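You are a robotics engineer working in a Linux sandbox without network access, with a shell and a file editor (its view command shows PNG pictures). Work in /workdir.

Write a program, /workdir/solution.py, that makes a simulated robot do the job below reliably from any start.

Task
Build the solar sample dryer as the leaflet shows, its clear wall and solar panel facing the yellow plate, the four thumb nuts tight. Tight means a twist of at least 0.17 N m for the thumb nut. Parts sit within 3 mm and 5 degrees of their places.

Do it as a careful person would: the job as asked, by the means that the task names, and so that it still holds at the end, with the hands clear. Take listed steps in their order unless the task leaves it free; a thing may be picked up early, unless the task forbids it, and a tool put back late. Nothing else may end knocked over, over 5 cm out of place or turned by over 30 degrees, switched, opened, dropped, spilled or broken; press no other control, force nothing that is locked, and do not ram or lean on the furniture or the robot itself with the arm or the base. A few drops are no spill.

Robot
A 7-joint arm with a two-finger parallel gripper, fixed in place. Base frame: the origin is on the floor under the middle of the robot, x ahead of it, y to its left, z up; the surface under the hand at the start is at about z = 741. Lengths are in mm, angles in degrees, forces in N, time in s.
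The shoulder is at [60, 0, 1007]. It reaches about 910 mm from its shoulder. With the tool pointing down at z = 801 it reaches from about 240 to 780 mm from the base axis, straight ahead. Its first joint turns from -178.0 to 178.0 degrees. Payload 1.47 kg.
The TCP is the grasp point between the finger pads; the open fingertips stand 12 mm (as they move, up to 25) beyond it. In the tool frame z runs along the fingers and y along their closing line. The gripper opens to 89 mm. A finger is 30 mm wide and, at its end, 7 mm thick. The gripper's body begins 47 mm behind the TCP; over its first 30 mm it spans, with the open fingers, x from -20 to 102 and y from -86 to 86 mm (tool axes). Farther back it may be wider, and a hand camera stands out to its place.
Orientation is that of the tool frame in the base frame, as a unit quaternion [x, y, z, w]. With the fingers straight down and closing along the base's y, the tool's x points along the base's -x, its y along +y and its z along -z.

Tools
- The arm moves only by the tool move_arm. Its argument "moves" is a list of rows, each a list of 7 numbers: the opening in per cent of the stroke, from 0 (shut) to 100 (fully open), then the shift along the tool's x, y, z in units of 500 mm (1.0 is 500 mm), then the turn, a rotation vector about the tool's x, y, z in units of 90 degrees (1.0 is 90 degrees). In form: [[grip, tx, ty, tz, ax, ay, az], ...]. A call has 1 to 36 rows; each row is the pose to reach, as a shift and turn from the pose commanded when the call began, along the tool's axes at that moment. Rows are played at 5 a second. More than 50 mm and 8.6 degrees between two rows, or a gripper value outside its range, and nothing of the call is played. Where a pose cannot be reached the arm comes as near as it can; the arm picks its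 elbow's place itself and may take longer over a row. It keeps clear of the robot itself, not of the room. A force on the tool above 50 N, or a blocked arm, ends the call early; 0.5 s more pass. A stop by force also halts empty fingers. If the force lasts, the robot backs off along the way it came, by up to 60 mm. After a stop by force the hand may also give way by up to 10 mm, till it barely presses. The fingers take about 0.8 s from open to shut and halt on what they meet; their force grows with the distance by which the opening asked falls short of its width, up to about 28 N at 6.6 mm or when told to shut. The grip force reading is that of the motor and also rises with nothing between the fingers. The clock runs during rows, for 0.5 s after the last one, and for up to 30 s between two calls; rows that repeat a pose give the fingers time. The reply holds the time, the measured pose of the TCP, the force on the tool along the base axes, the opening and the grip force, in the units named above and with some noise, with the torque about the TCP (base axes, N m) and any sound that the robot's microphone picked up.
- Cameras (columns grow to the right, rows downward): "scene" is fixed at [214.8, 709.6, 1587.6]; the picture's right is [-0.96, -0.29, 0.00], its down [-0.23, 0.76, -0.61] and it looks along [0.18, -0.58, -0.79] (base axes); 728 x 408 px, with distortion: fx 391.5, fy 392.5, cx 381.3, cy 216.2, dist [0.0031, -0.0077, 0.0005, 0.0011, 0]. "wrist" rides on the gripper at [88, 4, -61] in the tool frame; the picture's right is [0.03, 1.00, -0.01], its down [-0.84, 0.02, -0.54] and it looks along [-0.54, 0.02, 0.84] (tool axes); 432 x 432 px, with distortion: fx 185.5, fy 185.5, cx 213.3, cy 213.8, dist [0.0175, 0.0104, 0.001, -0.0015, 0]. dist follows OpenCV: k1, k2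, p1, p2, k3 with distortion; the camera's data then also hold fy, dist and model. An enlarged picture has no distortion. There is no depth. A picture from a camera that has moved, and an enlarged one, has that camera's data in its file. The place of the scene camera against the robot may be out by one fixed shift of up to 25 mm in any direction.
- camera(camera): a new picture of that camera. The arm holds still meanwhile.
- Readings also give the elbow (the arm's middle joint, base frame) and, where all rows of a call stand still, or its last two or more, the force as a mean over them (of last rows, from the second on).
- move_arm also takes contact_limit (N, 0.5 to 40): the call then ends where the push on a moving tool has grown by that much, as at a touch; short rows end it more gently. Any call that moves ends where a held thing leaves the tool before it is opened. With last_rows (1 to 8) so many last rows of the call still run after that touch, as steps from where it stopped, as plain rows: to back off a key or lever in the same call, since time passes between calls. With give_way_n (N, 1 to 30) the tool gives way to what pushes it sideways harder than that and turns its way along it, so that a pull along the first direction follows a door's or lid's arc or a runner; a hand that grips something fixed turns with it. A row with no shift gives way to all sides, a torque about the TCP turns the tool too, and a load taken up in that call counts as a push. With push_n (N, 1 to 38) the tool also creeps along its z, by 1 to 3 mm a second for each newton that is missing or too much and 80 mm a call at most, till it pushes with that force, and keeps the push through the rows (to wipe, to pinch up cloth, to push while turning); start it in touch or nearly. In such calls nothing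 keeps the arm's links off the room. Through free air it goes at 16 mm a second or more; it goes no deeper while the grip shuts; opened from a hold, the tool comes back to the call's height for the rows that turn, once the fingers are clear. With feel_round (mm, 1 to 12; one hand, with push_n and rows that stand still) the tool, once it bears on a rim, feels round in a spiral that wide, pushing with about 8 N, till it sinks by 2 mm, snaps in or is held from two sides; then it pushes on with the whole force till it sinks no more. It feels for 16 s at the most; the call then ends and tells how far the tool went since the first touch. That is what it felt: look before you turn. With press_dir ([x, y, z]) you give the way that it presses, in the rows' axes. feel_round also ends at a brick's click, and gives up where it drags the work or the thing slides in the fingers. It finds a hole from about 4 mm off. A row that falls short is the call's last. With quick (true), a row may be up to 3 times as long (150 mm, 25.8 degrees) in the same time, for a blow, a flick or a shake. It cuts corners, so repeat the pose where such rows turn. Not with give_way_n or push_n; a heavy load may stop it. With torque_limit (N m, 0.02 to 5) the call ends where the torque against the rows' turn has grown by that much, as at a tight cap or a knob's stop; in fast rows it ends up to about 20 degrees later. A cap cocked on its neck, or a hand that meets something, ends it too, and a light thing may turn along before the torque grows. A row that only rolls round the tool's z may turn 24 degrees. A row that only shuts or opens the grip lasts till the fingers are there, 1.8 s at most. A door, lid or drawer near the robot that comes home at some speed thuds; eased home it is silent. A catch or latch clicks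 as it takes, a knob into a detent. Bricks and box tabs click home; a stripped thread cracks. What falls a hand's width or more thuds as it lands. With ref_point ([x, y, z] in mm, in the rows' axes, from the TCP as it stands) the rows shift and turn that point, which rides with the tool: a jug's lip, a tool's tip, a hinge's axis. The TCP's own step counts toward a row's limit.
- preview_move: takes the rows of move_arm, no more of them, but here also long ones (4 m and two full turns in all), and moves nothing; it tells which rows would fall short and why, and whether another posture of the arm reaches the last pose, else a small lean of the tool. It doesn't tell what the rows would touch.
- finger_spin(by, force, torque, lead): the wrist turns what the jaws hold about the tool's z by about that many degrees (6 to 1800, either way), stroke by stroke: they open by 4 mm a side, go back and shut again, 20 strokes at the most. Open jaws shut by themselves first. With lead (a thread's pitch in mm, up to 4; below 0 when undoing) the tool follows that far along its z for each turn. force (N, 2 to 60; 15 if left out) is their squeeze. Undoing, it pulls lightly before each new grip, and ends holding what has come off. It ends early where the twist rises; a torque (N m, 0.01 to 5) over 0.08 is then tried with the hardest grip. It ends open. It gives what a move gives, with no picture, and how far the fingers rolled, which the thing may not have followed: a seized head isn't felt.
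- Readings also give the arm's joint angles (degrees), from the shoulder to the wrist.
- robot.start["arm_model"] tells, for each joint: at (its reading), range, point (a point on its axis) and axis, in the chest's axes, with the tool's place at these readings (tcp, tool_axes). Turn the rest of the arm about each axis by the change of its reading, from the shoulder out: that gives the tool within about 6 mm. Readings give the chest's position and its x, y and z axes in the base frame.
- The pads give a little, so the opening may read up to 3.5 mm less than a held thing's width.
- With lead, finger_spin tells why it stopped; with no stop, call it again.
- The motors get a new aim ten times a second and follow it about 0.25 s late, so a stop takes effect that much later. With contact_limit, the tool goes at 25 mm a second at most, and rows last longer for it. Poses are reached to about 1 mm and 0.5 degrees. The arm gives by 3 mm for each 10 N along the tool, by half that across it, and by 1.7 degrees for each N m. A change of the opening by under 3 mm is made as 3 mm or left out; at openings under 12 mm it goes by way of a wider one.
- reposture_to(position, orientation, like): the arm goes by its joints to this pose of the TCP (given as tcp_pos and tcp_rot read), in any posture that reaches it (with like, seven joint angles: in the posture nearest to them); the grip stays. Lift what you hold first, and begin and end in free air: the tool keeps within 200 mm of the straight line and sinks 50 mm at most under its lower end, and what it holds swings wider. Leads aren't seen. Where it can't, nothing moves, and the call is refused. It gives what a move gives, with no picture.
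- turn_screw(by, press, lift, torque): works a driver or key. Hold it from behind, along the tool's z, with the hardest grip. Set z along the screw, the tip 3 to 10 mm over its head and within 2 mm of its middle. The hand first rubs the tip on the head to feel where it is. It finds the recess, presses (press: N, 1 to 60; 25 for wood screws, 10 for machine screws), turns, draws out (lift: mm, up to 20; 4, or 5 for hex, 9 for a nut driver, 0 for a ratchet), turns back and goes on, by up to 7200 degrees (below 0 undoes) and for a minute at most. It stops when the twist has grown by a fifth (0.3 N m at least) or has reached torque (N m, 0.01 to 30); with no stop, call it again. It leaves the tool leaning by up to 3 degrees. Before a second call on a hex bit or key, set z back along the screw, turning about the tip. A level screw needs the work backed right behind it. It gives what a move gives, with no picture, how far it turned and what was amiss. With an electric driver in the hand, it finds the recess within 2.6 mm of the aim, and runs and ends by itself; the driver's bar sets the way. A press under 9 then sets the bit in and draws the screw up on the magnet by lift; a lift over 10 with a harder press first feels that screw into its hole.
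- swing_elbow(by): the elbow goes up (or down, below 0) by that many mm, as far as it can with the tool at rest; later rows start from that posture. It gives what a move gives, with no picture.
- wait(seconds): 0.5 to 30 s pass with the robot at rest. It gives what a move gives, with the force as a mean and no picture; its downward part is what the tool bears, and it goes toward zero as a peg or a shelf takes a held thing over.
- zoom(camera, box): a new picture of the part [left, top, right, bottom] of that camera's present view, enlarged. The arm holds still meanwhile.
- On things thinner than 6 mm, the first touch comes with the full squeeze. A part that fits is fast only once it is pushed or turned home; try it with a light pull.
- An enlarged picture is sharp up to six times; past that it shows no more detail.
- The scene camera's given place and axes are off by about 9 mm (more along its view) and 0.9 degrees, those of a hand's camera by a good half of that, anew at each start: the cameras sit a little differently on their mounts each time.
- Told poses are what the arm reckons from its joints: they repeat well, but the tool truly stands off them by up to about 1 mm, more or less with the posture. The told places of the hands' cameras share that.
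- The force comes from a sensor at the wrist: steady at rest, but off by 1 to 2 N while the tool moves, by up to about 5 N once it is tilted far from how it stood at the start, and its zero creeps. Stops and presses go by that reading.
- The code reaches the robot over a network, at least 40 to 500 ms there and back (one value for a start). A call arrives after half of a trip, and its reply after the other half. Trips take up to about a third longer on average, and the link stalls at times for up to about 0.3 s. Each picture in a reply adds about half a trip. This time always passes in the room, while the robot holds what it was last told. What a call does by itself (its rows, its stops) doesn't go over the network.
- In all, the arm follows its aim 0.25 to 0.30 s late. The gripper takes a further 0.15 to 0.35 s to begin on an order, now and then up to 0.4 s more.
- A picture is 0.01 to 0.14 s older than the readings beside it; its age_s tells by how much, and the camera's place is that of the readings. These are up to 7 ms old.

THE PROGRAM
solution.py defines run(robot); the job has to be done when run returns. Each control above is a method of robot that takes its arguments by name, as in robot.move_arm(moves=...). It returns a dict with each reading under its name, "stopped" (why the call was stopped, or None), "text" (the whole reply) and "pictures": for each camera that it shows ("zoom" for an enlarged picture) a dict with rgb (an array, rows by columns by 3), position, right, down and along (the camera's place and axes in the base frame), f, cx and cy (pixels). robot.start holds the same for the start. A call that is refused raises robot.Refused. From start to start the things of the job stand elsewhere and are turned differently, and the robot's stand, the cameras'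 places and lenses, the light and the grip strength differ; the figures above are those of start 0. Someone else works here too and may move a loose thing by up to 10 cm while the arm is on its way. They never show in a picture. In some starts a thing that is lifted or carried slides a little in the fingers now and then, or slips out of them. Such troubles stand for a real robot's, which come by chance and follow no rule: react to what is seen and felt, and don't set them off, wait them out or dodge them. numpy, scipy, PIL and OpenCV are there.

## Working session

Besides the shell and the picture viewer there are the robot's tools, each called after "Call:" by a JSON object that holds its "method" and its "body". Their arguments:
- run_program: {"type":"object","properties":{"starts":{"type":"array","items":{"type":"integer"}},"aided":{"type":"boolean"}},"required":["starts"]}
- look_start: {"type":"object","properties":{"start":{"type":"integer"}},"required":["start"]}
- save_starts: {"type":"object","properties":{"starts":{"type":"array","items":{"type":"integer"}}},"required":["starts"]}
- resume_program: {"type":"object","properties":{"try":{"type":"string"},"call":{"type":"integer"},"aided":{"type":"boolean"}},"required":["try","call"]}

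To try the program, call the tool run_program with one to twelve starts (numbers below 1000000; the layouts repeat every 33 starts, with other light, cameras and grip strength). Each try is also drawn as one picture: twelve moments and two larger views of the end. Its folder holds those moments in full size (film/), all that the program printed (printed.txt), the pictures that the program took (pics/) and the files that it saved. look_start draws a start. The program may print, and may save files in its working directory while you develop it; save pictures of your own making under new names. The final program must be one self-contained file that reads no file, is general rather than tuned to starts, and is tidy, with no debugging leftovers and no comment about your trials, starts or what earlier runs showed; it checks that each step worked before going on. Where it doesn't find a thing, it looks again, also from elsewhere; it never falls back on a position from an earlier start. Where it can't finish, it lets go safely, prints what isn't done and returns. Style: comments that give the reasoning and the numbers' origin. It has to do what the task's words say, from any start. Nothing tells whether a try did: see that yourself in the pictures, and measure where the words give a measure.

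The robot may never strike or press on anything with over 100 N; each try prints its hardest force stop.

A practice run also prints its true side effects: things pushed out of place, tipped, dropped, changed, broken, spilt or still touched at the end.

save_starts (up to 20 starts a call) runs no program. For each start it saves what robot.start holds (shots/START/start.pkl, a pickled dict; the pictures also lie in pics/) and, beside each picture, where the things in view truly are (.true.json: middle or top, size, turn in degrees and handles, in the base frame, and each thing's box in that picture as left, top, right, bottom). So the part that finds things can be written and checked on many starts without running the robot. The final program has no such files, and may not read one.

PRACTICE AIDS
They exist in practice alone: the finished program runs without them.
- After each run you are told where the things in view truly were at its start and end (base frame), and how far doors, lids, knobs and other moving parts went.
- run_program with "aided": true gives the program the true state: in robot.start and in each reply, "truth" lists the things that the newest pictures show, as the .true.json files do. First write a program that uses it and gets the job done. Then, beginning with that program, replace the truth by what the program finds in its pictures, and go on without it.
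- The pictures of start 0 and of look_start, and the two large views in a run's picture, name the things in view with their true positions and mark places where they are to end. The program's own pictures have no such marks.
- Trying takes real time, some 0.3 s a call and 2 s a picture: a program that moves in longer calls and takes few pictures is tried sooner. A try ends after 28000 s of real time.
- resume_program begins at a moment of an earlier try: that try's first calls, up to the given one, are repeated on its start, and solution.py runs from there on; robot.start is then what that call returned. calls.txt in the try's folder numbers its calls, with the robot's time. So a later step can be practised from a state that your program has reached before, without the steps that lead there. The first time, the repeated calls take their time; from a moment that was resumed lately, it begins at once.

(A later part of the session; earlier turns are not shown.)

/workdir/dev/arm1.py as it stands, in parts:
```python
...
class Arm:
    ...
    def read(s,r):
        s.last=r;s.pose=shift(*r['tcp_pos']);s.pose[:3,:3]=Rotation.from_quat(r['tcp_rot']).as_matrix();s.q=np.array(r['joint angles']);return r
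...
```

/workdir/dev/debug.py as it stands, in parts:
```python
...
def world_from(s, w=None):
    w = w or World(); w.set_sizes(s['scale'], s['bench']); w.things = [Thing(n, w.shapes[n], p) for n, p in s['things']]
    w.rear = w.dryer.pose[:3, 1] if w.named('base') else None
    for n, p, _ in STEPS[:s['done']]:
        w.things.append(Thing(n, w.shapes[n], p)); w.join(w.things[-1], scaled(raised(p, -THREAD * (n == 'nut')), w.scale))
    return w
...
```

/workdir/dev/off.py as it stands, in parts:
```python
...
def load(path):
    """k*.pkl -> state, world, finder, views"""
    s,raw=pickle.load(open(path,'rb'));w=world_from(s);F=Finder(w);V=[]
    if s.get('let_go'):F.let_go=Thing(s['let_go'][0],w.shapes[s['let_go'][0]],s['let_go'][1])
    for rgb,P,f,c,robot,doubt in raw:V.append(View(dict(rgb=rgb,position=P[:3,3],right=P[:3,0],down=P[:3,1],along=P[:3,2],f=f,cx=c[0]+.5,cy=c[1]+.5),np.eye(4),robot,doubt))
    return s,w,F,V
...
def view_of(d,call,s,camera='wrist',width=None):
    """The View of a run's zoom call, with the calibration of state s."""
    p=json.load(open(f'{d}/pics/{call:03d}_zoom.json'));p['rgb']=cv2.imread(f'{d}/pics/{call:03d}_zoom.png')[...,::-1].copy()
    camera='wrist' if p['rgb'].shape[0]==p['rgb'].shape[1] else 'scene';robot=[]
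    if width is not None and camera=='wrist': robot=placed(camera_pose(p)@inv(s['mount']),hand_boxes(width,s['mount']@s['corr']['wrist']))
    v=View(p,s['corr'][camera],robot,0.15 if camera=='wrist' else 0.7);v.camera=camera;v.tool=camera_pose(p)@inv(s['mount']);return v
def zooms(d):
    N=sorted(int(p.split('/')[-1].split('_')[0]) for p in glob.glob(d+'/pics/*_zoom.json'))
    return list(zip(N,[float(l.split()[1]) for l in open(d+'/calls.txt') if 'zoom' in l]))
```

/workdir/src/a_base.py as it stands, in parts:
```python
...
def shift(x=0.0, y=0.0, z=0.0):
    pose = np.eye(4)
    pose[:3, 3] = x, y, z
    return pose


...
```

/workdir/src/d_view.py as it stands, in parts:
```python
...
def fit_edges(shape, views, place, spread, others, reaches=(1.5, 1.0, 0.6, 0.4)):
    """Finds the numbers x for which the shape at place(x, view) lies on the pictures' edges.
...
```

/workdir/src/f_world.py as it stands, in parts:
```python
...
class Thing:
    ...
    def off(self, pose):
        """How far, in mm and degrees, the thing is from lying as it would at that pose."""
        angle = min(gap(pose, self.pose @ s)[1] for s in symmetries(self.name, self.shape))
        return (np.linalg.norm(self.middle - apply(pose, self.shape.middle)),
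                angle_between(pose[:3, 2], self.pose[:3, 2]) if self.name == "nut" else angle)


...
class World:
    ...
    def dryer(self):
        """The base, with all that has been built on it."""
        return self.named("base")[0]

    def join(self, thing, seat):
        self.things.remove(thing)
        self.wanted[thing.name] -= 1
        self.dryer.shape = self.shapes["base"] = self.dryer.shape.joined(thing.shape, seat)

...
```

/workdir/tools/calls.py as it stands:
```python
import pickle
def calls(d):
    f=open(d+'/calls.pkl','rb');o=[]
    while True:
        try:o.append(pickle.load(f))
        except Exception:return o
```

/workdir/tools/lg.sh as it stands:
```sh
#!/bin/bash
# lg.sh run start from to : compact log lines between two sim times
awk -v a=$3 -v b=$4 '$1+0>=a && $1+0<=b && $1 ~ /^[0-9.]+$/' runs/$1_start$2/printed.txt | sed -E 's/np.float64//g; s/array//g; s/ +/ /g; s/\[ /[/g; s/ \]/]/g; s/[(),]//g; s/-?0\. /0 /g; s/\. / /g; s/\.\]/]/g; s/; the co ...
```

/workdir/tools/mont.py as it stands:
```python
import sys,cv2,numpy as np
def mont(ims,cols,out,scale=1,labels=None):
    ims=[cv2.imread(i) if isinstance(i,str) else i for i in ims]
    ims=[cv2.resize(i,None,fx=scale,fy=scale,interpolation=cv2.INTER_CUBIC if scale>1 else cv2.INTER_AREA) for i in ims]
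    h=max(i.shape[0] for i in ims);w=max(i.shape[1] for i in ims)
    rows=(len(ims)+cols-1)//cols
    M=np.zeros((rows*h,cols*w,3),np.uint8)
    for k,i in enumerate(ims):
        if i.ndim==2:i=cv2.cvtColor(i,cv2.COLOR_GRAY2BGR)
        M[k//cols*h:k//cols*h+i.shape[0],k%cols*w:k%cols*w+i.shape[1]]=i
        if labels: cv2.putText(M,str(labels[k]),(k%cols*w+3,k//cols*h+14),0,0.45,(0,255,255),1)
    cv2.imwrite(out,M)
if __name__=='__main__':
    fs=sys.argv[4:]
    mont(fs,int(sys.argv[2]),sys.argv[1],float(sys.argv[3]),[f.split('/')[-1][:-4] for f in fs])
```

View /workdir/v/m1.png

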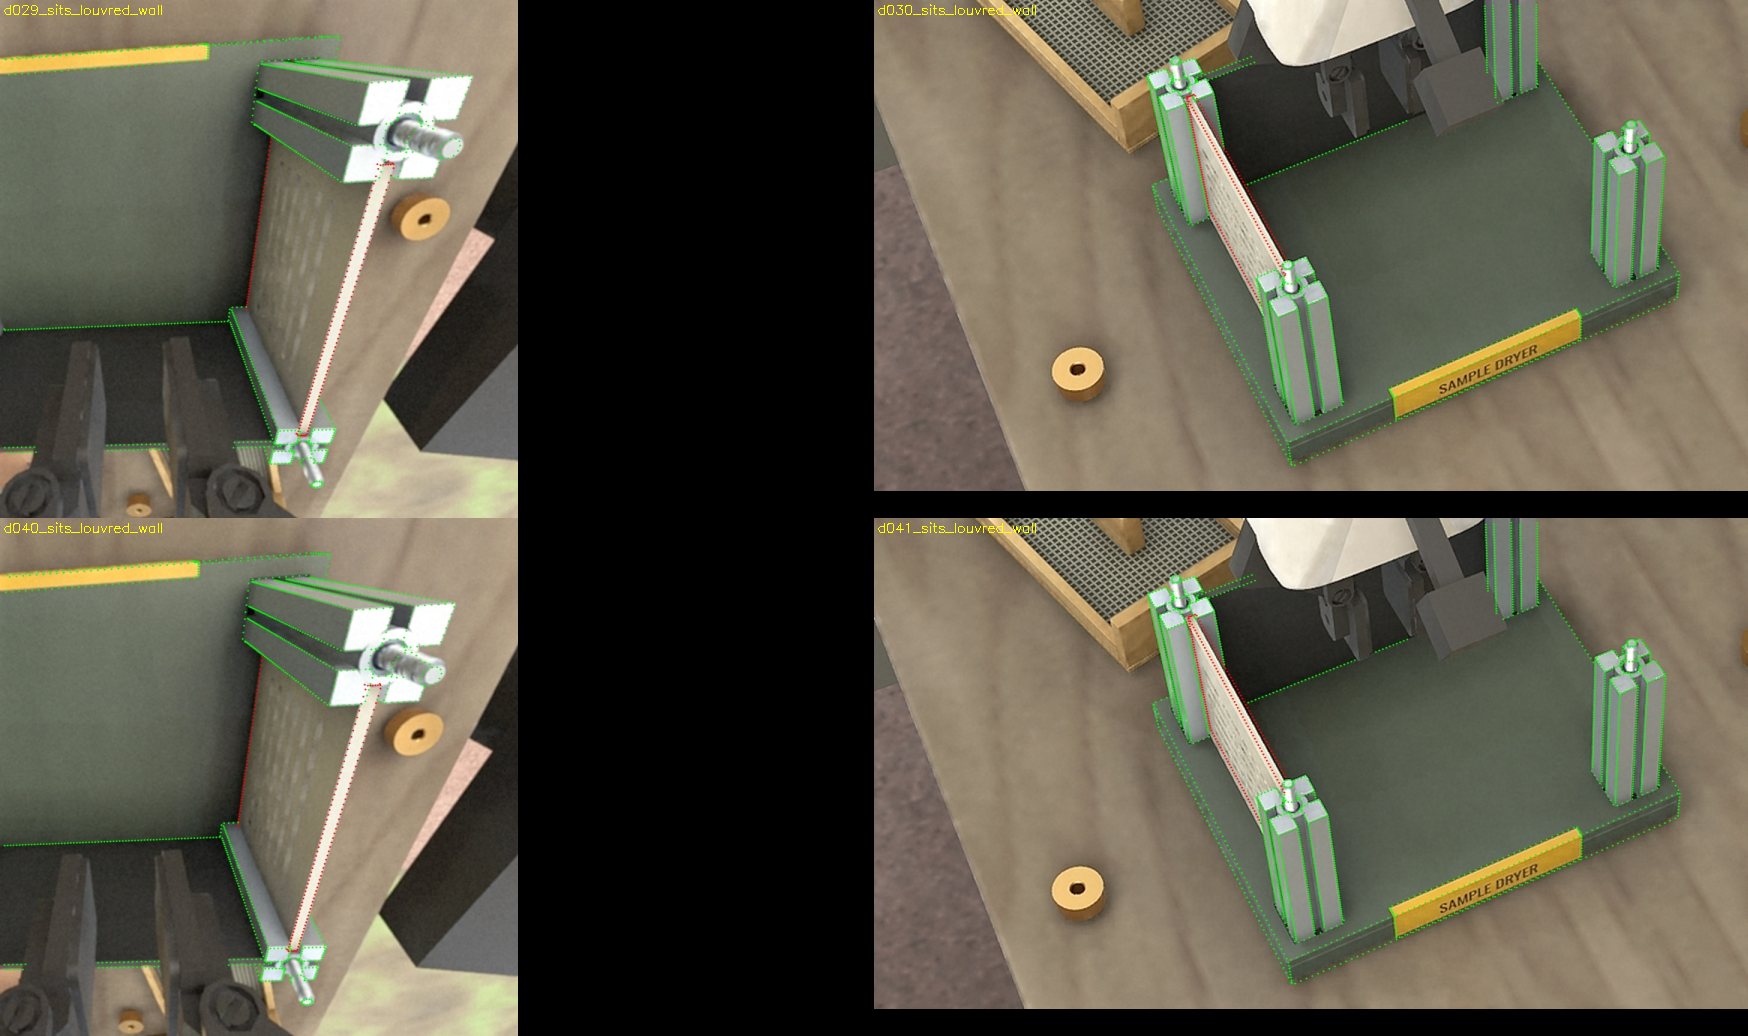

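```bash
cd /workdir && python - <<'EOF'
import pickle,numpy as np,glob
C=pickle.load(open('runs/028_start117/checkpoints.pkl','rb'))
for u in C[0]['truth']: print(u['name'],u.get('size'))
for d in sorted(glob.glob('runs/02[78]_*')):
    C=pickle.load(open(d+'/checkpoints.pkl','rb'));b=[u for u in C[0]['truth'] if 'base' in u['name']][0]
    al=np.array([[float(x) for x in l.split('[')[1].split(']')[0].split()] for l in open(d+'/printed.txt') if ' align ' in l])
    print(d[5:],round(C[3]['scale'],4),b['size'],round(b['size'][0]/209.6/C[3]['scale'],4),'bench',round(C[3]['bench']-(b['centre'][2]-b['size'][2]/2),1),'align max',np.linalg.norm(al,axis=1).max().round(1) if len(al) else None,'sum',(al.sum(0)/2).round(1))
EOF
sed -n 1,213p src/d_view.py
```

```text
dryer base [205.0, 166.0, 126.0]
grooved post [23.0, 23.0, 93.0]
grooved post [23.0, 23.0, 93.0]
grooved post [23.0, 23.0, 93.0]
grooved post [23.0, 23.0, 93.0]
louvred wall [111.0, 4.0, 86.0]
louvred wall [111.0, 4.0, 86.0]
clear wall [150.0, 4.0, 86.0]
black wall [150.0, 4.0, 86.0]
drying screen [158.0, 100.0, 37.0]
drying screen [158.0, 100.0, 37.0]
dryer roof [199.0, 160.0, 25.0]
dryer fan [43.0, 43.0, 27.0]
square mast [12.0, 12.0, 73.0]
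solar panel [108.0, 54.0, 44.0]
thumb nut [24.0, 24.0, 14.0]
027_start44 0.9961 [209.0, 169.0, 129.0] 1.001 bench 0.3 align max 1.2 sum [-0.5  0.1 -0.5]
027_start66 0.9664 [203.0, 164.0, 125.0] 1.0021 bench -0.6 align max 1.4 sum [ 0.2  0.2 -0.4]
027_start68 0.9981 [210.0, 170.0, 129.0] 1.0038 bench -0.3 align max 1.7 sum [-1.2 -0.9  1.6]
027_start69 0.932 [196.0, 159.0, 120.0] 1.0034 bench 2.7 align max 3.6 sum [-0.6 -0.8  0.9]
027_start70 0.9347 [196.0, 159.0, 120.0] 1.0004 bench -0.3 align max 1.5 sum [ 1.7 -0.  -1.5]
027_start72 0.9762 [205.0, 166.0, 126.0] 1.0019 bench -0.1 align max 2.6 sum [ 0.7  1.2 -1. ]
027_start73 0.9477 [199.0, 161.0, 122.0] 1.0018 bench -0.2 align max 3.3 sum [-0.4  2.4 -1.8]
027_start75 0.9561 [201.0, 163.0, 123.0] 1.003 bench -0.2 align max 1.1 sum [ 0.1 -0.4  0.3]
027_start78 0.9399 [197.0, 160.0, 121.0] 1.0 bench 0.4 align max 1.4 sum [ 0.5 -1.4 -0.7]
027_start80 0.9299 [195.0, 158.0, 120.0] 1.0005 bench -0.8 align max 1.8 sum [ 0.1  0.4 -0.1]
027_start83 0.9892 [207.0, 168.0, 127.0] 0.9984 bench -1.1 align max 4.5 sum [ 0.4  0.4 -0.2]
027_start85 0.9459 [199.0, 161.0, 122.0] 1.0037 bench -0.4 align max 1.9 sum [-0.7  0.4  0. ]
028_start100 0.9432 [198.0, 160.0, 122.0] 1.0016 bench 0.5 align max 3.3 sum [0.3 0.3 0.3]
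028_start102 0.9318 [196.0, 159.0, 120.0] 1.0036 bench 0.9 align max 1.2 sum [-0.2 -0.9 -0.3]
028_start103 0.9336 [196.0, 159.0, 120.0] 1.0016 bench -0.3 align max 1.8 sum [-0.3  0.9 -0.8]
028_start104 0.9211 [194.0, 157.0, 119.0] 1.0048 bench 0.3 align max 2.3 sum [ 1.8 -3.3  2.5]
028_start107 0.994 [209.0, 169.0, 128.0] 1.0032 bench 0.2 align max 1.1 sum [-0.3  0.4  0.1]
028_start109 0.9265 [195.0, 158.0, 120.0] 1.0041 bench 0.4 align max 1.3 sum [-1.4  1.6  1. ]
028_start110 0.9971 [209.0, 169.0, 129.0] 1.0 bench -0.4 align max 1.3 sum [ 0.9  0.  -0.2]
028_start112 0.9755 [205.0, 166.0, 126.0] 1.0027 bench 0.2 align max 2.5 sum [-0.3 -0.4  0.2]
028_start114 0.9702 [204.0, 165.0, 125.0] 1.0031 bench -0.7 align max 1.9 sum [-0.2  1.2 -1.2]
028_start115 0.9407 [197.0, 160.0, 121.0] 0.9991 bench -0.5 align max 1.4 sum [-0.2 -0.1 -0. ]
028_start117 0.9799 [205.0, 166.0, 126.0] 0.9981 bench -0.8 align max 2.7 sum [ 0.1  0.8 -0.5]
028_start99 0.9654 [203.0, 164.0, 125.0] 1.0033 bench 0.1 align max 2.2 sum [-1.3 -1.3  1. ]
# ---------------------------------------------------------------------------------------------
# Pictures, and fitting a shape's edges to them
# ---------------------------------------------------------------------------------------------

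def camera_pose(picture):
    pose = shift(*picture["position"])
    axes = np.column_stack([picture["right"], picture["down"], picture["along"]])
    pose[:3, :3] = Rotation.from_matrix(axes).as_matrix()
    return pose


def packed(image):
    """Values between -4 and 4 in 16 bits, as a survey holds many pictures at once."""
    return np.rint(image * 2**13).astype(np.int16)


def sample(image, pixels, method=cv2.INTER_LINEAR):
    """A packed image's values at an (n, m, 2) array of pixels; zero outside the picture."""
    return cv2.remap(image, pixels.astype(np.float32), None, method) * np.float32(2**-13)


def slopes(tones, blur):
    smooth = cv2.GaussianBlur(tones, (0, 0), blur)
    return cv2.Scharr(smooth, -1, 1, 0, scale=1 / 32), cv2.Scharr(smooth, -1, 0, 1, scale=1 / 32)


def edge_code(tones, blur, floor):
    """Per pixel, cosine and sine of twice the slope's direction, fading out on weak slopes.

    Doubling the angle drops the sign of the contrast, which the light decides. Dividing by the
    neighbourhood's energy thins strong edges and quietens wood grain.
    """
    gx, gy = slopes(tones, blur)
    xx, yy, xy = (gx * gx).sum(2), (gy * gy).sum(2), (gx * gy).sum(2)
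    energy = 0.7 * (xx + yy) + 0.6 * cv2.GaussianBlur(xx + yy, (0, 0), 2.5 * blur) + floor**2
    return packed(np.dstack([(xx - yy) / energy, 2 * xy / energy]))


def doubled(normals):
    c, s = normals[..., 0], normals[..., 1]
    return np.stack([c * c - s * s, 2 * c * s], -1)


class View:
    """An enlarged, so undistorted, picture. `robot` are the robot's boxes when it was taken."""

    def __init__(self, picture, correction, robot, doubt):
        self.rgb = picture["rgb"]
        self.pose = camera_pose(picture) @ correction
        self.f, self.centre = picture["f"], np.array([picture["cx"], picture["cy"]]) - 0.5
        self.size = np.array(self.rgb.shape[1::-1])
        self.robot = robot
        self.doubt = doubt  # how far off the camera's place may be, mm
        gx, gy = slopes(self.tones, 0.9)
        self.gx, self.gy = packed(gx), packed(gy)
        self.grain = max(float(np.percentile(np.sqrt((gx**2 + gy**2).sum(2)), 35)), 1e-3)
        self.free = packed(np.pad(np.ones(self.size[::-1] - 8), 4))  # where edges count

    @property
    def tones(self):
        """On a log scale an edge is as strong in the shade as in the sun."""
        return np.log(self.rgb.astype(np.float32) + 40)

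    @property
    def eye(self):
        return self.pose[:3, 3]

    @cached_property
    def fine_code(self):
        return edge_code(self.tones, 1.0, 2.2 * self.grain)

    @cached_property
    def coarse_code(self):
        return edge_code(self.tones, 1.6, 1.5 * self.grain)

    @cached_property
    def strokes(self):
        """The picture's straight edges, each as the two rays through its ends."""
        red, green, _ = cv2.split(self.tones)
        layers = (125 * (self.tones.mean(2) - np.log(40)),
                  cv2.GaussianBlur(128 + 400 * (red - green - np.median(red - green)), (0, 0), 1))
        finder = cv2.createLineSegmentDetector(quant=1.2)
        found = [finder.detect(np.clip(layer, 0, 255).astype(np.uint8))[0] for layer in layers]
        ends = np.concatenate([np.zeros((0, 2, 2))] + [f.reshape(-1, 2, 2) for f in found if f is not None])
        return self.rays(ends[np.linalg.norm(ends[:, 0] - ends[:, 1], axis=1) > 5])

    @cached_property
    def yellow(self):
        """Per pixel, how much yellower a nut-sized patch is than its surroundings."""
        red, _, blue = cv2.split(self.tones)
        blur = 5 * self.f / (self.eye[2] - ROUGH_BENCH)
        return packed(cv2.GaussianBlur(red - blue, (0, 0), blur) - cv2.GaussianBlur(red - blue, (0, 0), 3 * blur))

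    def rays(self, pixels):
        return unit(np.insert((pixels - self.centre) / self.f, 2, 1, axis=-1)) @ self.pose[:3, :3].T

    def match(self, points, directions, code):
        """How well edges (sets of points and directions in the camera's axes) lie on those of the
        picture, and the weight of each: its length as seen, or nothing where edges don't count."""
        pixels = self.pixels(points)
        seen = directions[..., :2] - points[..., :2] * (directions[..., 2:] / np.maximum(points[..., 2:], 1))
        length = np.hypot(seen[..., 0], seen[..., 1]) + 1e-6
        match = -sample(code, pixels) * doubled(seen / length[..., None])
        return match[..., 0] + match[..., 1], length * sample(self.free, pixels)

    def without(self, shape, pose, others):
        """This view, with the edges of that shape no longer counting."""
        _, pixels, normals = self.edges(shape, pose, others)
        view = copy.copy(self)
        view.free = self.free.copy()
        runs = normals[:, ::-1] * [0.5, -0.5] * shape.spacing * self.pixels_per_mm(apply(pose, shape.middle))
        cv2.polylines(view.free, np.rint(np.stack([pixels - runs, pixels + runs], 1)).astype(np.int32), False, 0, 2)
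        return view

    def pixels(self, local):
        return self.centre + self.f * local[..., :2] / np.maximum(local[..., 2:], 1)

    def project(self, points):
        return self.pixels(apply(inv(self.pose), points))

    def shows(self, points, boxes=()):
        pixels = self.project(points)
        inside = np.all((pixels > 3) & (pixels < self.size - 4), axis=1)
        inside[inside] = ~hidden(points[inside], self.eye, self.robot)
        # An edge that rests on one of the boxes still shows, though a fit may sink it a little.
        inside[inside] = ~hidden(points[inside] + 2 * unit(self.eye - points[inside]), self.eye, boxes)
        return inside

    def colours(self, points, boxes=()):
        """The colours of those of the points that show."""
        columns, rows = np.rint(self.project(points[self.shows(points, boxes)])).astype(int).T
        return self.rgb[rows, columns].astype(float)

    def edges(self, shape, pose, others):
        """The shape's edge points that show (in its own axes), their pixels and pixel normals."""
        edges = shape.edges_from(apply(inv(pose), self.eye))
        edges = edges[self.shows(apply(pose, edges[:, :3]), others)]
        pixels = self.project(apply(pose, edges[:, :3]))
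        ahead = self.project(apply(pose, edges[:, :3] + 0.1 * edges[:, 3:]))
        return edges[:, :3], pixels, unit(ahead - pixels)[:, ::-1] * [1, -1]

    def nearest_edges(self, pixels, normals, reach):
        """For each pixel, how far along its normal the likeliest edge lies, and how clear it is."""
        steps = np.arange(-np.ceil(reach) - 0.5, np.ceil(reach) + 1, 0.5)
        track = pixels[:, None] + steps[:, None] * normals[:, None]
        gx, gy = (sample(g, track, cv2.INTER_CUBIC) for g in (self.gx, self.gy))
        nx, ny = normals[:, None, :1], normals[:, None, 1:]
        across, along = ((gx * nx + gy * ny)**2).sum(2), ((gx * ny - gy * nx)**2).sum(2)
        # A faint ripple beside a strong edge is the camera's sharpening.
        rival = cv2.dilate(across, np.ones((1, 13)))
        clear = (across / (across + 6 * along + 0.03 * rival + (2.5 * self.grain)**2))[:, 1:-1]
        before, here, after = across[:, :-2], across[:, 1:-1], across[:, 2:]
        clear = clear * ((here > before) & (here >= after) & (clear > 0.3))
        best = (clear * np.exp(-1.5 * (steps[1:-1] / reach)**2)).argmax(1)
        rows = np.arange(len(pixels))
        a, b, c = (np.sqrt(v[rows, best]) for v in (before, here, after))
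        between = np.clip((a - c) / (2 * (a - 2 * b + c) - 1e-12), -1, 1)
        return steps[1:-1][best] + 0.5 * between, clear[rows, best]

    def pixels_per_mm(self, point):
        return self.f / max(apply(inv(self.pose), point)[2], 20)


def fit_edges(shape, views, place, spread, others, reaches=(1.5, 1.0, 0.6, 0.4)):
    """Finds the numbers x for which the shape at place(x, view) lies on the pictures' edges.

    spread: how far each number is expected to be from zero. reaches: how far (mm) each round
    looks for edges. Each camera may also shift by its doubt. Returns x and the share of the
    expected edges that were found.
    """
    count = len(spread)
    spread = np.r_[spread, np.repeat([view.doubt for view in views], 3)]
    x, share = np.zeros(len(spread)), 0.0  # in units of the spread

    def pose_in(x, k):
        x = x * spread
        return shift(*x[count + 3 * k:count + 3 * k + 3]) @ place(x[:count], views[k])

    for reach in reaches:
        found = []
        for k, view in enumerate(views):
            pose = pose_in(x, k)
            points, pixels, normals = view.edges(shape, pose, others)
            if len(points) < 8:
                continue
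            scale = view.pixels_per_mm(apply(pose, points.mean(0)))
            window = max(1.5, reach * scale)
            offset, clear = view.nearest_edges(pixels, normals, window)
            slope = np.zeros((len(points), len(x)))
            for i in [*range(count), *range(count + 3 * k, count + 3 * k + 3)]:
                nudged = view.project(apply(pose_in(x + 0.01 * np.eye(len(x))[i], k), points))
                slope[:, i] = ((nudged - pixels) * normals).sum(1) / 0.01
            # Errors of neighbouring points go together, so each counts as a rather rough reading.
            noise = np.hypot(0.8, 0.3 * scale)
            found.append(np.c_[offset, clear, np.tile([window, noise], (len(points), 1)), slope])
        if not found:
            break
        found = np.concatenate(found)
        (offset, clear, window, noise), slope = found[:, :4].T, found[:, 4:]
        step = np.zeros(len(x))
        for tolerance in (2.0, 1.0, 0.5, 0.35):
            miss = (offset - slope @ step) / window
            weight = clear / (1 + (miss / tolerance)**2)**2 / noise**2
            step = np.linalg.solve(slope.T * weight @ slope + np.eye(len(x)),
                                   slope.T @ (weight * offset) - x)
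        x += step
        share = float(np.mean(clear * (np.abs(offset - slope @ step) < 0.8 * window)))
    return (x * spread)[:count], share


Agreement = namedtuple("Agreement", "match sights sureness evidence")
```

```bash
cd /workdir && for d in 028_start117 028_start104 027_start83 027_start69 028_start100; do echo $d; grep " align " runs/$d/printed.txt | sed -E 's/ +/ /g; s/align //' | tr '\n' ';'; echo; done; cat dev/x_drift.py
```

```text
028_start117
 287.3 [-0.19 0.81 -0.65] 0.64; 359.7 [ 0.72 1.74 -1.97] 0.73; 400.2 [ 0.13 1.29 -1.43] 0.69; 484.4 [-0.1 0.8 -0.87] 0.69; 626.5 [ 0.79 -0.2 -0. ] 0.72; 718.4 [ 0.01 -0.68 0.94] 0.74; 778.7 [ 1.27 1.1 -0.92] 0.72; 835.0 [-0.23 0.32 0.06] 0.73; 878.7 [-0.75 -0.91 0.79] 0.68; 919.0 [-0.37 -0.09 0.43] 0.68; 957.2 [-0.19 -0.65 0.93] 0.61;1029.7 [-0.42 -0.08 1.43] 0.66;1208.4 [-0.1 -0.26 0.66] 0.67;1246.6 [-0.26 -1.8 1.42] 0.64;1638.3 [ 0.16 0.52 -1.24] 0.68;1865.9 [-0.14 0.92 -0.5 ] 0.68;2027.6 [-0.12 -0.82 -0.08] 0.71;2067.0 [-0.31 -0.37 -0.07] 0.7;2116.9 [ 0.21 -0.09 0.17] 0.7;
028_start104
 199.0 [ 0.5 -1.7 1.2] 0.69; 345.6 [ 1.14 -1.42 1.36] 0.76; 386.7 [ 0.79 -0.53 0.44] 0.73; 422.5 [-0.46 0.69 -0.21] 0.76; 458.1 [0.02 0.05 0.32] 0.71; 500.8 [ 0.17 -0.16 0.02] 0.73; 545.3 [ 0.74 -1.5 1.08] 0.68; 732.3 [ 0.02 -0.7 0.5 ] 0.79; 918.9 [-0.21 -0.05 -0.06] 0.79; 951.2 [ 0.38 -0.47 -0.14] 0.7;1138.9 [ 0.45 -0.29 0.16] 0.71;1411.8 [ 0.61 -0.15 0.55] 0.72;1452.2 [-0.65 0.21 0.24] 0.73;1752.5 [ 0.04 -0.22 0.19] 0.72;1789.3 [-0.19 -0.16 -0.34] 0.75;1844.9 [ 0.27 -0.16 -0.36] 0.72;
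027_start83
 288.9 [-0.15 0.04 0.24] 0.75; 480.5 [ 3.12 -0.07 -3.18] 0.69; 519.3 [ 1.57 -0.92 -1.36] 0.72; 561.3 [ 0.71 -0.33 -0.94] 0.7; 597.5 [-2.15 1.06 2.03] 0.69; 680.2 [-1.2 0.59 1.06] 0.67; 718.1 [-0.36 0.35 0.42] 0.63; 793.3 [-1.22 0.51 1.31] 0.71; 952.4 [-1.27 0.55 0.79] 0.71;1143.6 [ 0.28 -0.17 0.4 ] 0.66;1386.5 [ 1.46 -0.78 -1.1 ] 0.68;
027_start69
 472.8 [-1.28 -3.01 1.61] 0.73;1401.5 [-0.31 -0.87 0.23] 0.74;1438.5 [ 0.04 -1.28 0.57] 0.75;1474.9 [-0.21 0.41 0.26] 0.68;1515.3 [-0.37 -0.43 0.13] 0.68;1766.0 [-1.4 -0.96 -0.11] 0.69;1838.7 [ 0.65 0.67 -0.31] 0.77;2017.8 [ 0.61 0.19 -0.13] 0.78;2054.9 [ 0.24 1.15 -0.64] 0.73;2231.5 [ 0.54 0.53 -0.04] 0.72;2869.2 [0.29 0.31 0.19] 0.74;2992.3 [-0.05 0.06 -0.46] 0.74;3037.1 [0.02 1.61 0.44] 0.71;
028_start100
 280.7 [ 0.31 0.1 -0.43] 0.7; 319.5 [-0.02 -0.07 -0.3 ] 0.7; 434.4 [ 2.19 -0.45 -2.48] 0.77; 475.3 [ 0.73 0.11 -0.46] 0.74; 513.4 [-0.05 0.13 0.52] 0.75; 550.9 [-0.02 -0.23 -0.1 ] 0.72; 588.7 [-0.05 -0.02 0.16] 0.71; 635.4 [-0.26 -0.06 0.01] 0.69; 712.9 [-1.84 0.37 2.35] 0.74; 881.8 [-0.3 0.65 1.24] 0.74;
exec(open('dev/off.py').read())
d=sys.argv[1];C=pickle.load(open(d+'/checkpoints.pkl','rb'))
c0=None
for s in C:
    b=[t for t in s['truth'] if t['name']=='dryer base']
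    P=[p for n,p in s['things'] if n=='base']
    if not b or not P or 'scene' not in s['eyes']:continue
    b=b[-1];B=shift(*b['centre'][:2],b['foot_top_z'][0])@turn(z=b['yaw'])
    cam=camera_pose(s['lenses']['scene'])@s['corr']['scene']
    if c0 is None:c0=cam
    print('%7.1f'%s['time'],s['done'],'true',B[:3,3].round(1),round(b['yaw'],1),'belief-true',(P[0][:3,3]-B[:3,3]).round(1),'cam drift',(cam[:3,3]-c0[:3,3]).round(1),np.round(np.linalg.svd(s['corr']['scene'][:3,:3])[1],5).tolist(),np.round(np.linalg.svd(P[0][:3,:3])[1],5).tolist())
```

```bash
cd /workdir && cat > dev/x_scene.py <<'EOF'
"""x_scene.py dir: shift of the scene pictures against a fixed calibration and fixed base pose."""
exec(open('dev/off.py').read())
d=sys.argv[1];C=pickle.load(open(d+'/checkpoints.pkl','rb'));s0=[s for s in C if 'scene' in s['eyes']][0];P=world_from(s0).dryer.pose
out=[];W={}
for n,t in zooms(d):
    if t<s0['time'] or t>float(sys.argv[2]):continue
    v=view_of(d,n,s0)
    if v.camera!='scene':continue
    s=[s for s in C if s['time']<=t][-1]
    if s['done'] not in W:W[s['done']]=world_from(s)
    w=W[s['done']];v.doubt=.01
    x,sh=fit_edges(w.dryer.shape,[v],lambda x,_:shift(*v.pose[:3,:2]@x)@P,(3,3),[],(4,3,2.5,1.5,1,.6))
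    out.append('%.0f:%.1f,%.1f(%.1f)'%(t,*x,sh))
print(' '.join(out))
EOF
python dev/x_scene.py runs/028_start117 1100 & python dev/x_scene.py runs/027_start83 1000; wait; python dev/x_drift.py runs/028_start117 | cut -c1-100 | head -22
```

```text
168:-0.1,0.1(0.6) 168:-0.1,0.0(0.7) 168:-0.1,-0.1(0.8) 168:0.0,0.0(0.0) 169:0.0,0.0(0.0) 169:0.0,0.0(0.0) 199:-0.1,0.1(0.7) 216:0.4,0.0(0.7) 236:0.3,0.0(0.7) 254:0.1,-0.2(0.7) 272:0.1,0.1(0.7) 289:-0.2,-0.0(0.7) 306:-0.1,0.0(0.7) 324:-0.0,-0.1(0.6) 355:0.2,0.1(0.6) 385:-0.0,-0.0(0.6) 391:0.4,-0.2(0.8) 416:0.0,0.0(0.7) 464:-0.0,-0.1(0.6) 481:-0.3,-0.2(0.5) 503:-0.1,0.1(0.7) 520:-0.1,-0.0(0.7) 545:-0.1,0.0(0.7) 562:-0.1,-0.0(0.6) 581:-0.1,0.1(0.6) 598:-0.3,-0.0(0.6) 632:0.0,0.0(0.5) 665:-0.3,-0.0(0.6) 680:-0.3,-0.0(0.6) 701:-0.2,0.0(0.7) 718:-0.4,-0.1(0.6) 740:-0.3,0.0(0.4) 754:-0.2,-0.1(0.7) 777:0.1,-0.2(0.6) 784:-0.0,-0.2(0.6) 794:-0.1,-0.2(0.6) 953:-0.1,-0.2(0.6) 971:-0.4,-0.2(0.6) 978:0.1,-0.3(0.4) 987:-0.1,-0.3(0.5)
161:0.0,0.2(0.6) 162:0.0,0.2(0.6) 162:-0.0,-0.0(0.6) 162:0.0,0.0(0.0) 162:0.0,0.0(0.0) 163:-0.0,0.1(0.7) 195:-0.1,0.2(0.7) 213:-0.3,0.1(0.7) 234:-0.2,0.2(0.7) 252:0.0,0.1(0.7) 270:0.0,-0.0(0.7) 288:0.4,-0.1(0.6) 306:0.1,-0.0(0.7) 324:-0.1,-0.1(0.5) 344:-0.1,-0.1(0.7) 360:-0.1,0.0(0.7) 384:-0.0,-0.0(0.7) 401:-0.1,-0.1(0.6) 416:-0.1,0.1(0.6) 437:-0.2,-0.0(0.7) 451:-0.1,-0.2(0.5) 468:-0.0,0.0(0.7) 485:0.1,-0.2(0.6) 501:0.1,-0.1(0.7) 528:-0.0,0.0(0.6) 541:0.5,-0.3(0.6) 559:0.4,-0.1(0.7) 579:0.3,-0.1(0.7) 600:0.3,-0.2(0.7) 627:0.3,-0.3(0.7) 645:0.3,-0.2(0.7) 668:0.4,-0.1(0.7) 688:0.3,-0.2(0.7) 702:0.4,-0.3(0.6) 719:0.4,-0.3(0.7) 736:0.4,-0.2(0.7) 756:0.3,-0.1(0.7) 770:0.5,-0.2(0.5) 779:0.4,-0.2(0.6) 797:0.3,-0.1(0.6) 819:0.3,-0.1(0.7) 836:0.3,-0.2(0.7) 862:0.4,-0.3(0.5) 879:0.3,-0.4(0.6) 904:0.3,-0.5(0.5) 920:0.3,-0.5(0.6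) 940:0.3,-0.6(0.6) 958:0.6,-0.4(0.4) 977:0.3,-0.3(0.4) 995:0.2,-0.7(0.6) 1014:0.1,-0.9(0.6) 1020:0.2,-0.9(0.6) 1030:0.2,-0.9(0.6)
  160.8 0 true [461.  32. 742.] 10.0 belief-true [ 1.1 -0.2 -0.9] cam drift [0. 0. 0.] [1.0, 1.0, 1.
  160.8 0 true [461.  32. 742.] 10.0 belief-true [ 1.1 -0.2 -0.9] cam drift [0. 0. 0.] [1.0, 1.0, 1.
  212.4 1 true [461.  32. 742.] 10.0 belief-true [ 1.1 -0.3 -0.6] cam drift [0. 0. 0.] [1.0, 1.0, 1.
  251.3 2 true [461.  32. 742.] 10.0 belief-true [ 1.3 -0.2 -0.9] cam drift [0. 0. 0.] [1.0, 1.0, 1.
  287.3 3 true [461.  32. 742.] 10.0 belief-true [ 1.4 -0.8 -0.8] cam drift [ 0.1 -0.4  0.3] [1.0, 1
  323.3 4 true [461.  32. 742.] 10.0 belief-true [ 0.9 -0.3 -0.8] cam drift [ 0.1 -0.4  0.3] [1.0, 1
  359.7 5 true [461.  32. 742.] 10.0 belief-true [ 0.8 -0.5 -0.8] cam drift [-0.3 -1.3  1.3] [1.0, 1
  403.1 5 true [461.  32. 742.] 10.0 belief-true [ 1.2 -0.4 -1. ] cam drift [-0.3 -1.9  2. ] [1.0, 1
  487.3 5 true [461.  32. 742.] 10.0 belief-true [ 1.4 -0.3 -1.1] cam drift [-0.3 -2.3  2.5] [1.0, 1
  500.4 6 true [461.  32. 742.] 10.0 belief-true [ 1.8 -0.9 -1.4] cam drift [-0.3 -2.3  2.5] [1.0, 1
  629.4 6 true [461.  32. 742.] 10.0 belief-true [ 0.6 -0.3 -0.9] cam drift [-0.7 -2.2  2.5] [1.0, 1
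  721.1 6 true [461.  32. 742.] 10.0 belief-true [ 1.  -0.5 -0.9] cam drift [-0.7 -1.9  2. ] [1.0, 1
  781.7 6 true [461.  32. 742.] 10.0 belief-true [-0.3 -0.6 -1.3] cam drift [-1.3 -2.4  2.5] [1.0, 1
  835.0 7 true [461.  32. 742.] 10.0 belief-true [ 0.6 -1.  -1. ] cam drift [-1.2 -2.6  2.4] [1.0, 1
  878.7 8 true [461.  32. 742.] 10.0 belief-true [ 1.1 -0.2 -0.9] cam drift [-0.8 -2.1  2. ] [1.0, 1
  919.0 9 true [461.  32. 742.] 10.0 belief-true [ 1.2 -0.5 -0.9] cam drift [-0.6 -2.1  1.8] [1.0, 1
  957.2 10 true [461.  32. 742.] 10.0 belief-true [ 1.1 -0.3 -1.2] cam drift [-0.5 -1.8  1.4] [1.0, 
  994.2 11 true [461.  32. 742.] 10.0 belief-true [ 0.9 -0.8 -0.8] cam drift [-0.5 -1.8  1.4] [1.0, 
 1208.4 12 true [461.  32. 742.] 10.0 belief-true [ 1.2 -0.3 -0.9] cam drift [-0.3 -1.6  0.3] [1.0, 
 1425.2 13 true [461.  33. 742.] 10.0 belief-true [ 1.4 -0.2 -0.7] cam drift [-0.2 -0.7 -0.4] [1.0, 
 1638.3 14 true [461.  32. 742.] 10.0 belief-true [ 0.9  0.  -1. ] cam drift [-0.2 -1.   0.2] [1.0, 
 1865.9 15 true [461.  32. 742.] 10.0 belief-true [ 1.3  0.  -1.2] cam drift [-0.2 -1.4  0.5] [1.0, 
```

```bash
cd /workdir && d=runs/028_start117; python tools/mont.py v/m1.png 2 0.62 $d/d045* $d/d046* $d/d049* $d/d050*
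```

```text
(no output)
```

View /workdir/v/m1.png

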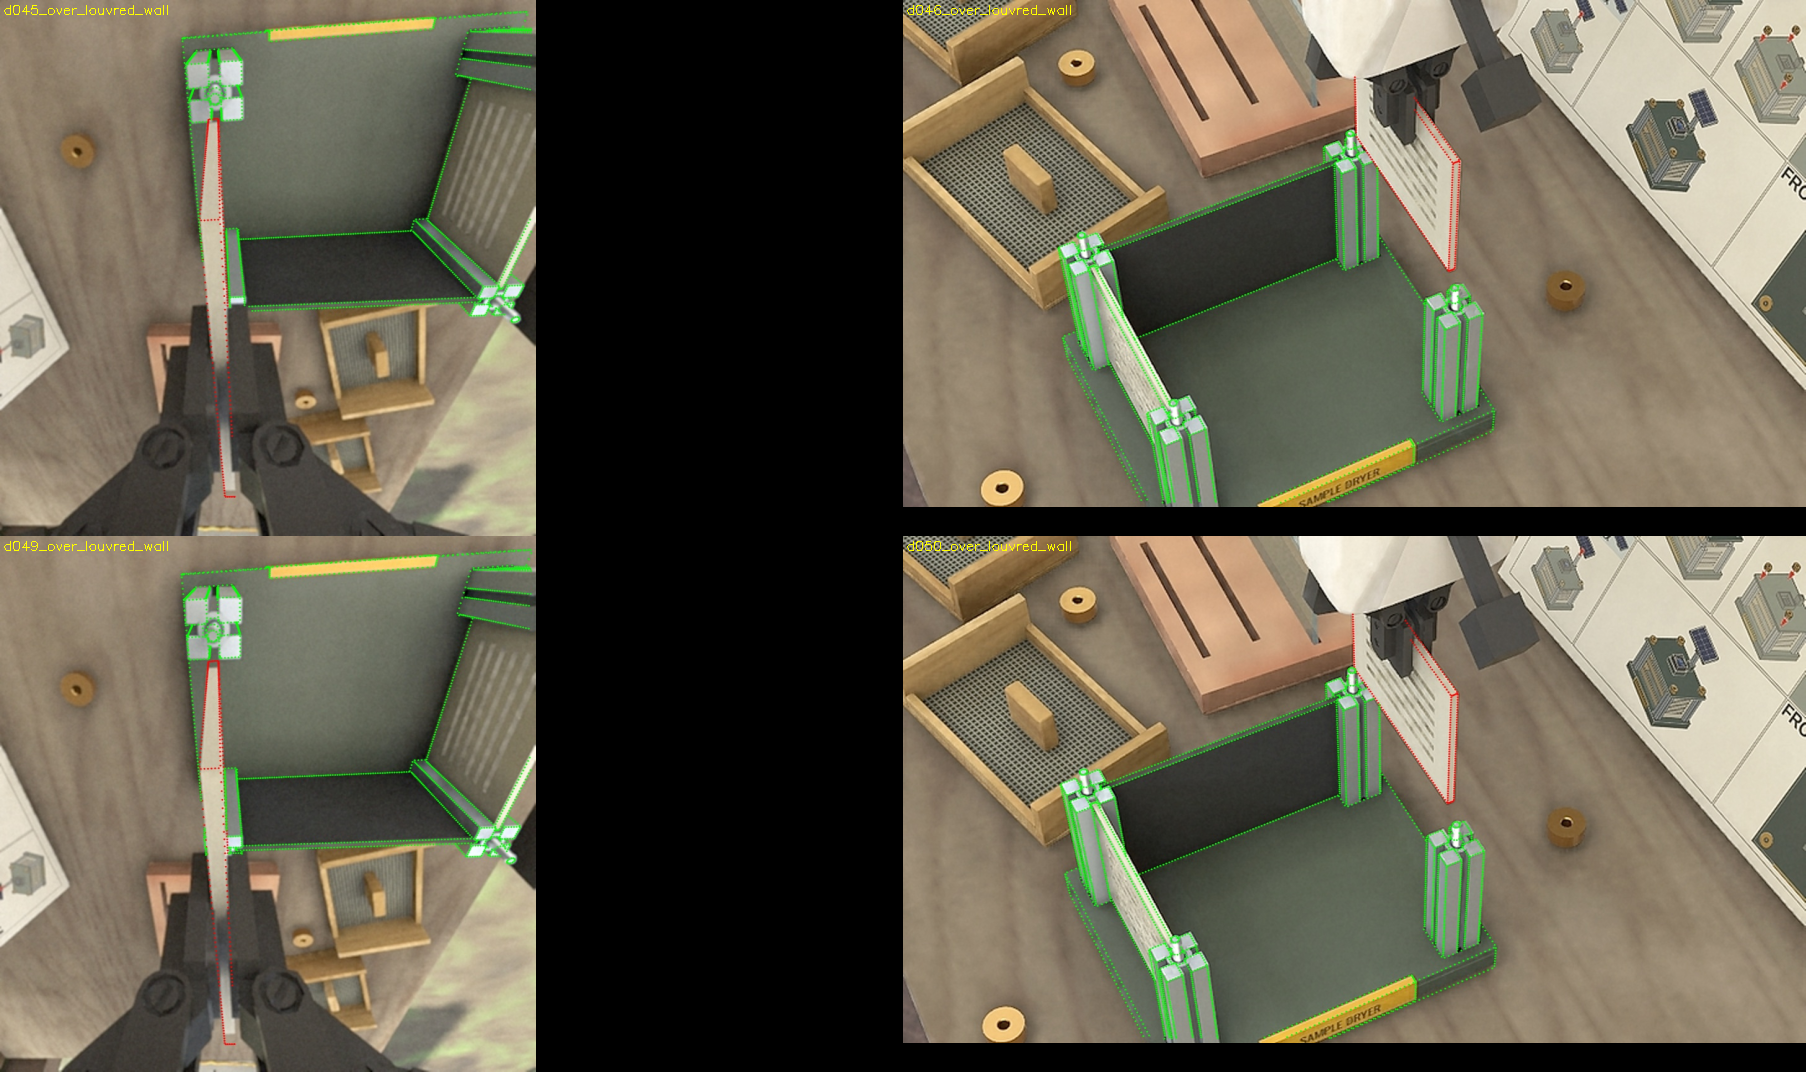

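```bash
cd /workdir && bash tools/lg.sh 028 109 637 680 170 | grep -v keep; bash tools/lg.sh 028 112 1072 1115 170 | grep -v keep; bash tools/lg.sh 028 115 580 900 150 | grep -vE "keep|host|align" | cut -c1-150; ls runs/028_start109 | grep pick_roof; grep -h " met " runs/02[5678]_*/printed.txt | wc -l;  grep -c " met " runs/02[578]_*/printed.txt | grep -v ":0" | tr '\n' ' '
```

```text
 637.5 met [-0.63 0.63 -6.43 0.09 -0.11 -0.14] [0 0.4 1.5] stopped in row 1: the force on the tool changed by as much as was asked; the commanded pose now lies on the row
 637.5 TROUBLE the fingers met something
 653.2 plan roof [0 39 0.1 [-49 531 762 0 0 -28] 25 39 0.3 [-24 509 865 0 0 -107]]
 662.9 look roof [0.2 -0.2 -0.1 0 0 0] [0.72]
 665.5 look roof [0 0 -0.1 0 0 -0] [0.72 0.69]
 672.1 width 48.3 48.36 [-0.37 0.09 0.65]
 676.9 SABOTAGE roof 40 91
 680.0 TROUBLE the roof slipped out
1072.8 met [-4.53 0.01 -27.58 0.08 0.2 0.06] [-1.2 0.6 0.3] stopped in row 1: the force on the tool changed by as much as was asked; the commanded pose now lies on the ro
1072.8 TROUBLE the fingers met something
1087.6 plan nut [0 15 0.7 [8 237 766 -8 -6 -56] 14 15 0.1 [11 357 887 0 -10 2]]
1096.7 look nut [-0.1 0.3 0 0 0 0] [0.98]
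1098.7 look nut [0.1 0 0.2 0 0 0] [0.95 0.96]
1103.5 width 23.7 23.8 [-0.31 -0.06 -0.34]
1108.6 host [0 0.7 0 0] [0.59 0.78]
1111.1 hold [0.4 0 0 0.1 0.2 -0] 0.83 0.83
1111.1 pin [-0.2 -0.71 0.01 -0.29 -0.29 0] 0.44
 581.7 width 21.1 22.95 [-0.19 -0.03 0.14]
 584.4 SABOTAGE nut 1 50
 587.0 TROUBLE the nut slipped out
 599.0 found nut [[384 652 747] 180 [0.57 6]]
 599.0 plan nut [0 76 2.2 [63 722 769 28 20 126] 110 76 4.1 [94 510 767 -50 24 64] 110 35 3.3 [90 529 768 39 -22 -120] 21 35 2.4 [54 572 882 45 0 90]]
 624.1 look nut [0.3 0.7 0.1 0 0 -3.8] [0.73]
 626.6 look nut [0.1 -0.1 -0.1 0 0 3.8] [0.71 0.7]
 631.4 width 21.4 22.95 [-0.42 -0.75 3.27]
 641.2 hold [-0.7 -0.1 0.3 0 0 -0] 0.72 0.72
 643.7 down [-2.1 -4.3 0.4 0 -0.2 -0] [-0.3 -0.1 0.6]
 648.3 plan nut [0 11 1.7 [90 531 768 30 -18 60] 25 11 2.9 [54 566 885 47 28 -59]]
 654.0 look nut [2.7 4 -2.4 0.1 0.3 0] [0.8]
 656.6 look nut [-0.2 -0.1 -0.1 0 -0.1 -0] [0.68 0.6]
 659.1 met [-3.09 -0.01 -5.38 -0.02 -0.09 0.33] [-0.2 -0.6 1.2] stopped in row 2: the force on the tool changed by as much as was asked; the commanded
 660.2 met [-2.96 -0.49 -5.48 -0.02 -0.09 0.33] [0.1 -0.3 1.2] stopped in row 1: the force on the tool changed by as much as was asked; the commanded 
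 660.2 TROUBLE the fingers met something
 672.4 reposture [72.7 -6.3 26.7 118.9 3.8 50.5 -2.6]
 676.9 plan nut [0 35 3.3 [90 528 768 39 -23 -120] 25 35 2.4 [54 571 883 45 0 90]]
 688.5 look nut [-1.8 1 -1.5 0.2 0.3 0] [0.44]
 690.5 look nut [1.5 -0.9 1.4 0.3 0.5 -0] [0.27 0.66]
 695.6 width 21.1 22.95 [-0.16 -0.68 2.72]
 710.5 hold [-2.8 0.1 2.7 -0.1 0.2 0] 0.58 0.62
 710.5 pin [0.05 0.15 0 -0.07 -0.02 -0] 0.27
 714.0 down [0 0.4 5.3 0 -0.1 -0.2] [-0.2 -0.2 0.9]
 718.0 down [-0.1 -0.9 5.2 0 -0.1 -0.2] [0 0.1 1.1]
 720.3 hold [0.2 0.2 -0.2 -0.1 0 -0] 0.59 0.59
 724.7 down [-0.1 0.2 5.2 -0.1 0 -0.2] [-0.2 -0.1 0.3]
 728.8 down [0.3 -0.3 5.3 -0.1 0 -0.2] [0.1 0 0.3]
 733.7 hold [0.2 0 -0.1 0 -0.3 0] 0.63 0.37
 733.7 pin [0.05 0.07 0 -0.05 -0.08 -0] 0.24
 737.4 down [0 -0.6 5.4 0.3 -0.2 -0.2] [-0.3 -0.1 0.9]
 741.5 down [-0.2 -0.2 5.4 0.1 0.1 -0.1] [-0.3 0.3 1.1]
 743.9 hold [0.2 0.1 -0.2 0 -1 0] 0.57 0.57
 748.2 down [-0.1 -0.2 5.4 -0.1 0 -0.1] [0.2 -0.2 0.4]
 752.3 down [-0.1 0.2 5.4 -0.1 0 0] [-0.4 0 0.6]
 757.4 hold [0.1 0 -0.1 0 -0.6 -0] 0.58 0.58
 757.4 pin [0.07 0.24 -0.01 -0.2 0.03 -0] 0.29
 761.0 down [0.2 -0.2 5.4 -0.1 -0.1 -0] [-0.1 0 0.5]
 765.0 down [-0.3 -0.3 5.2 0.1 0 0] [-0.3 -0.2 1.1]
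 767.4 hold [0.2 -0.1 -0.1 0 -0.2 -0] 0.54 0.51
 771.8 down [-0.2 -0.4 5.3 0.1 -0.2 -0.1] [-0.4 -0.4 0.8]
 775.9 down [-0.4 -0.4 5.3 0.1 -0.2 -0.1] [-0.5 -0.5 0.7]
 780.9 hold [0.1 0 -0.1 0 -0.2 -0] 0.6 0.6
 780.9 pin [0.04 0.14 0 -0.11 0.01 -0] 0.29
 784.6 down [-0.1 -0.6 5.2 0 0.1 -0] [-0.3 -0.2 0.7]
 788.7 down [-0.6 -0.5 5 0 0.1 -0] [-0.3 0.1 1.2]
 791.1 hold [0.1 0 0 0 -0.4 -0] 0.54 0.54
 795.5 down [-0.6 -0.8 5.3 0.3 0 -0.1] [-0.3 -0.2 0.5]
 799.6 down [0 -0.3 5.4 0.3 0 -0.1] [-0.3 -0.3 0.2]
 805.6 hold [0 0 0 0 -0.2 -0] 0.58 0.58
 805.6 pin [0.07 0.15 -0.01 -0.15 0.05 0] 0.26
 809.2 down [-0.6 -0.5 5 0 0.3 0] [-0.2 -0.1 0.5]
 813.3 down [-0.5 -0.4 5.1 0.1 0 0] [-0.4 0 1.6]
 815.7 hold [0.2 0.1 -0.2 0 0.4 -0] 0.6 0.6
 820.1 down [0.1 -1 5.4 -0.1 -0.1 -0.1] [-0.4 -0.2 0.7]
 824.2 down [-0.4 -1.2 5.3 -0.1 -0.1 -0.1] [-0.1 -0.2 0.8]
 829.0 hold [-0.1 0.1 0 0 -0.1 -0] 0.55 0.55
 829.0 pin [-0.13 0.23 0.01 0.01 0.06 -0] 0.23
 832.6 down [0 -0.8 5.3 0 -0.2 -0] [-0.2 0.1 0.5]
 836.8 down [-1 -0.4 5.2 0.1 -0.1 0.1] [-0.8 -0.3 1.4]
 839.0 hold [0.1 0 0 0 0.1 -0] 0.56 0.56
 843.3 down [-0.1 -0.9 5.2 0 -0.2 0] [-0.1 -0.3 0.3]
 847.4 down [-0.7 -0.6 5.2 0 -0.2 0] [-0.3 -0.4 0.6]
 848.3 TROUBLE the nut does not go in
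 860.1 hold [2 -0.3 -1.7 0 0 0.1] 0.62 0.68
 864.9 down [-0.1 -0.5 0.5 0 0 -0.1] [-0.4 0.4 0.6]
 886.3 plan nut [0 31 2.1 [91 526 770 24 -14 -119] 25 31 3.9 [54 572 879 62 0 90]]
 899.1 look nut [0.9 0 0.1 0.2 0.3 0.1] [0.62]
d051_pick_roof.jpg
d054_pick_roof.jpg
d057_pick_roof.jpg
83
runs/025_start1/printed.txt:1 runs/025_start16/printed.txt:6 runs/025_start41/printed.txt:12 runs/027_start78/printed.txt:2 runs/027_start83/printed.txt:3 runs/028_start100/printed.txt:33 runs/028_start109/printed.txt:3 runs/028_start112/printed.txt:3 runs/028_start115/printed.txt:3 
```

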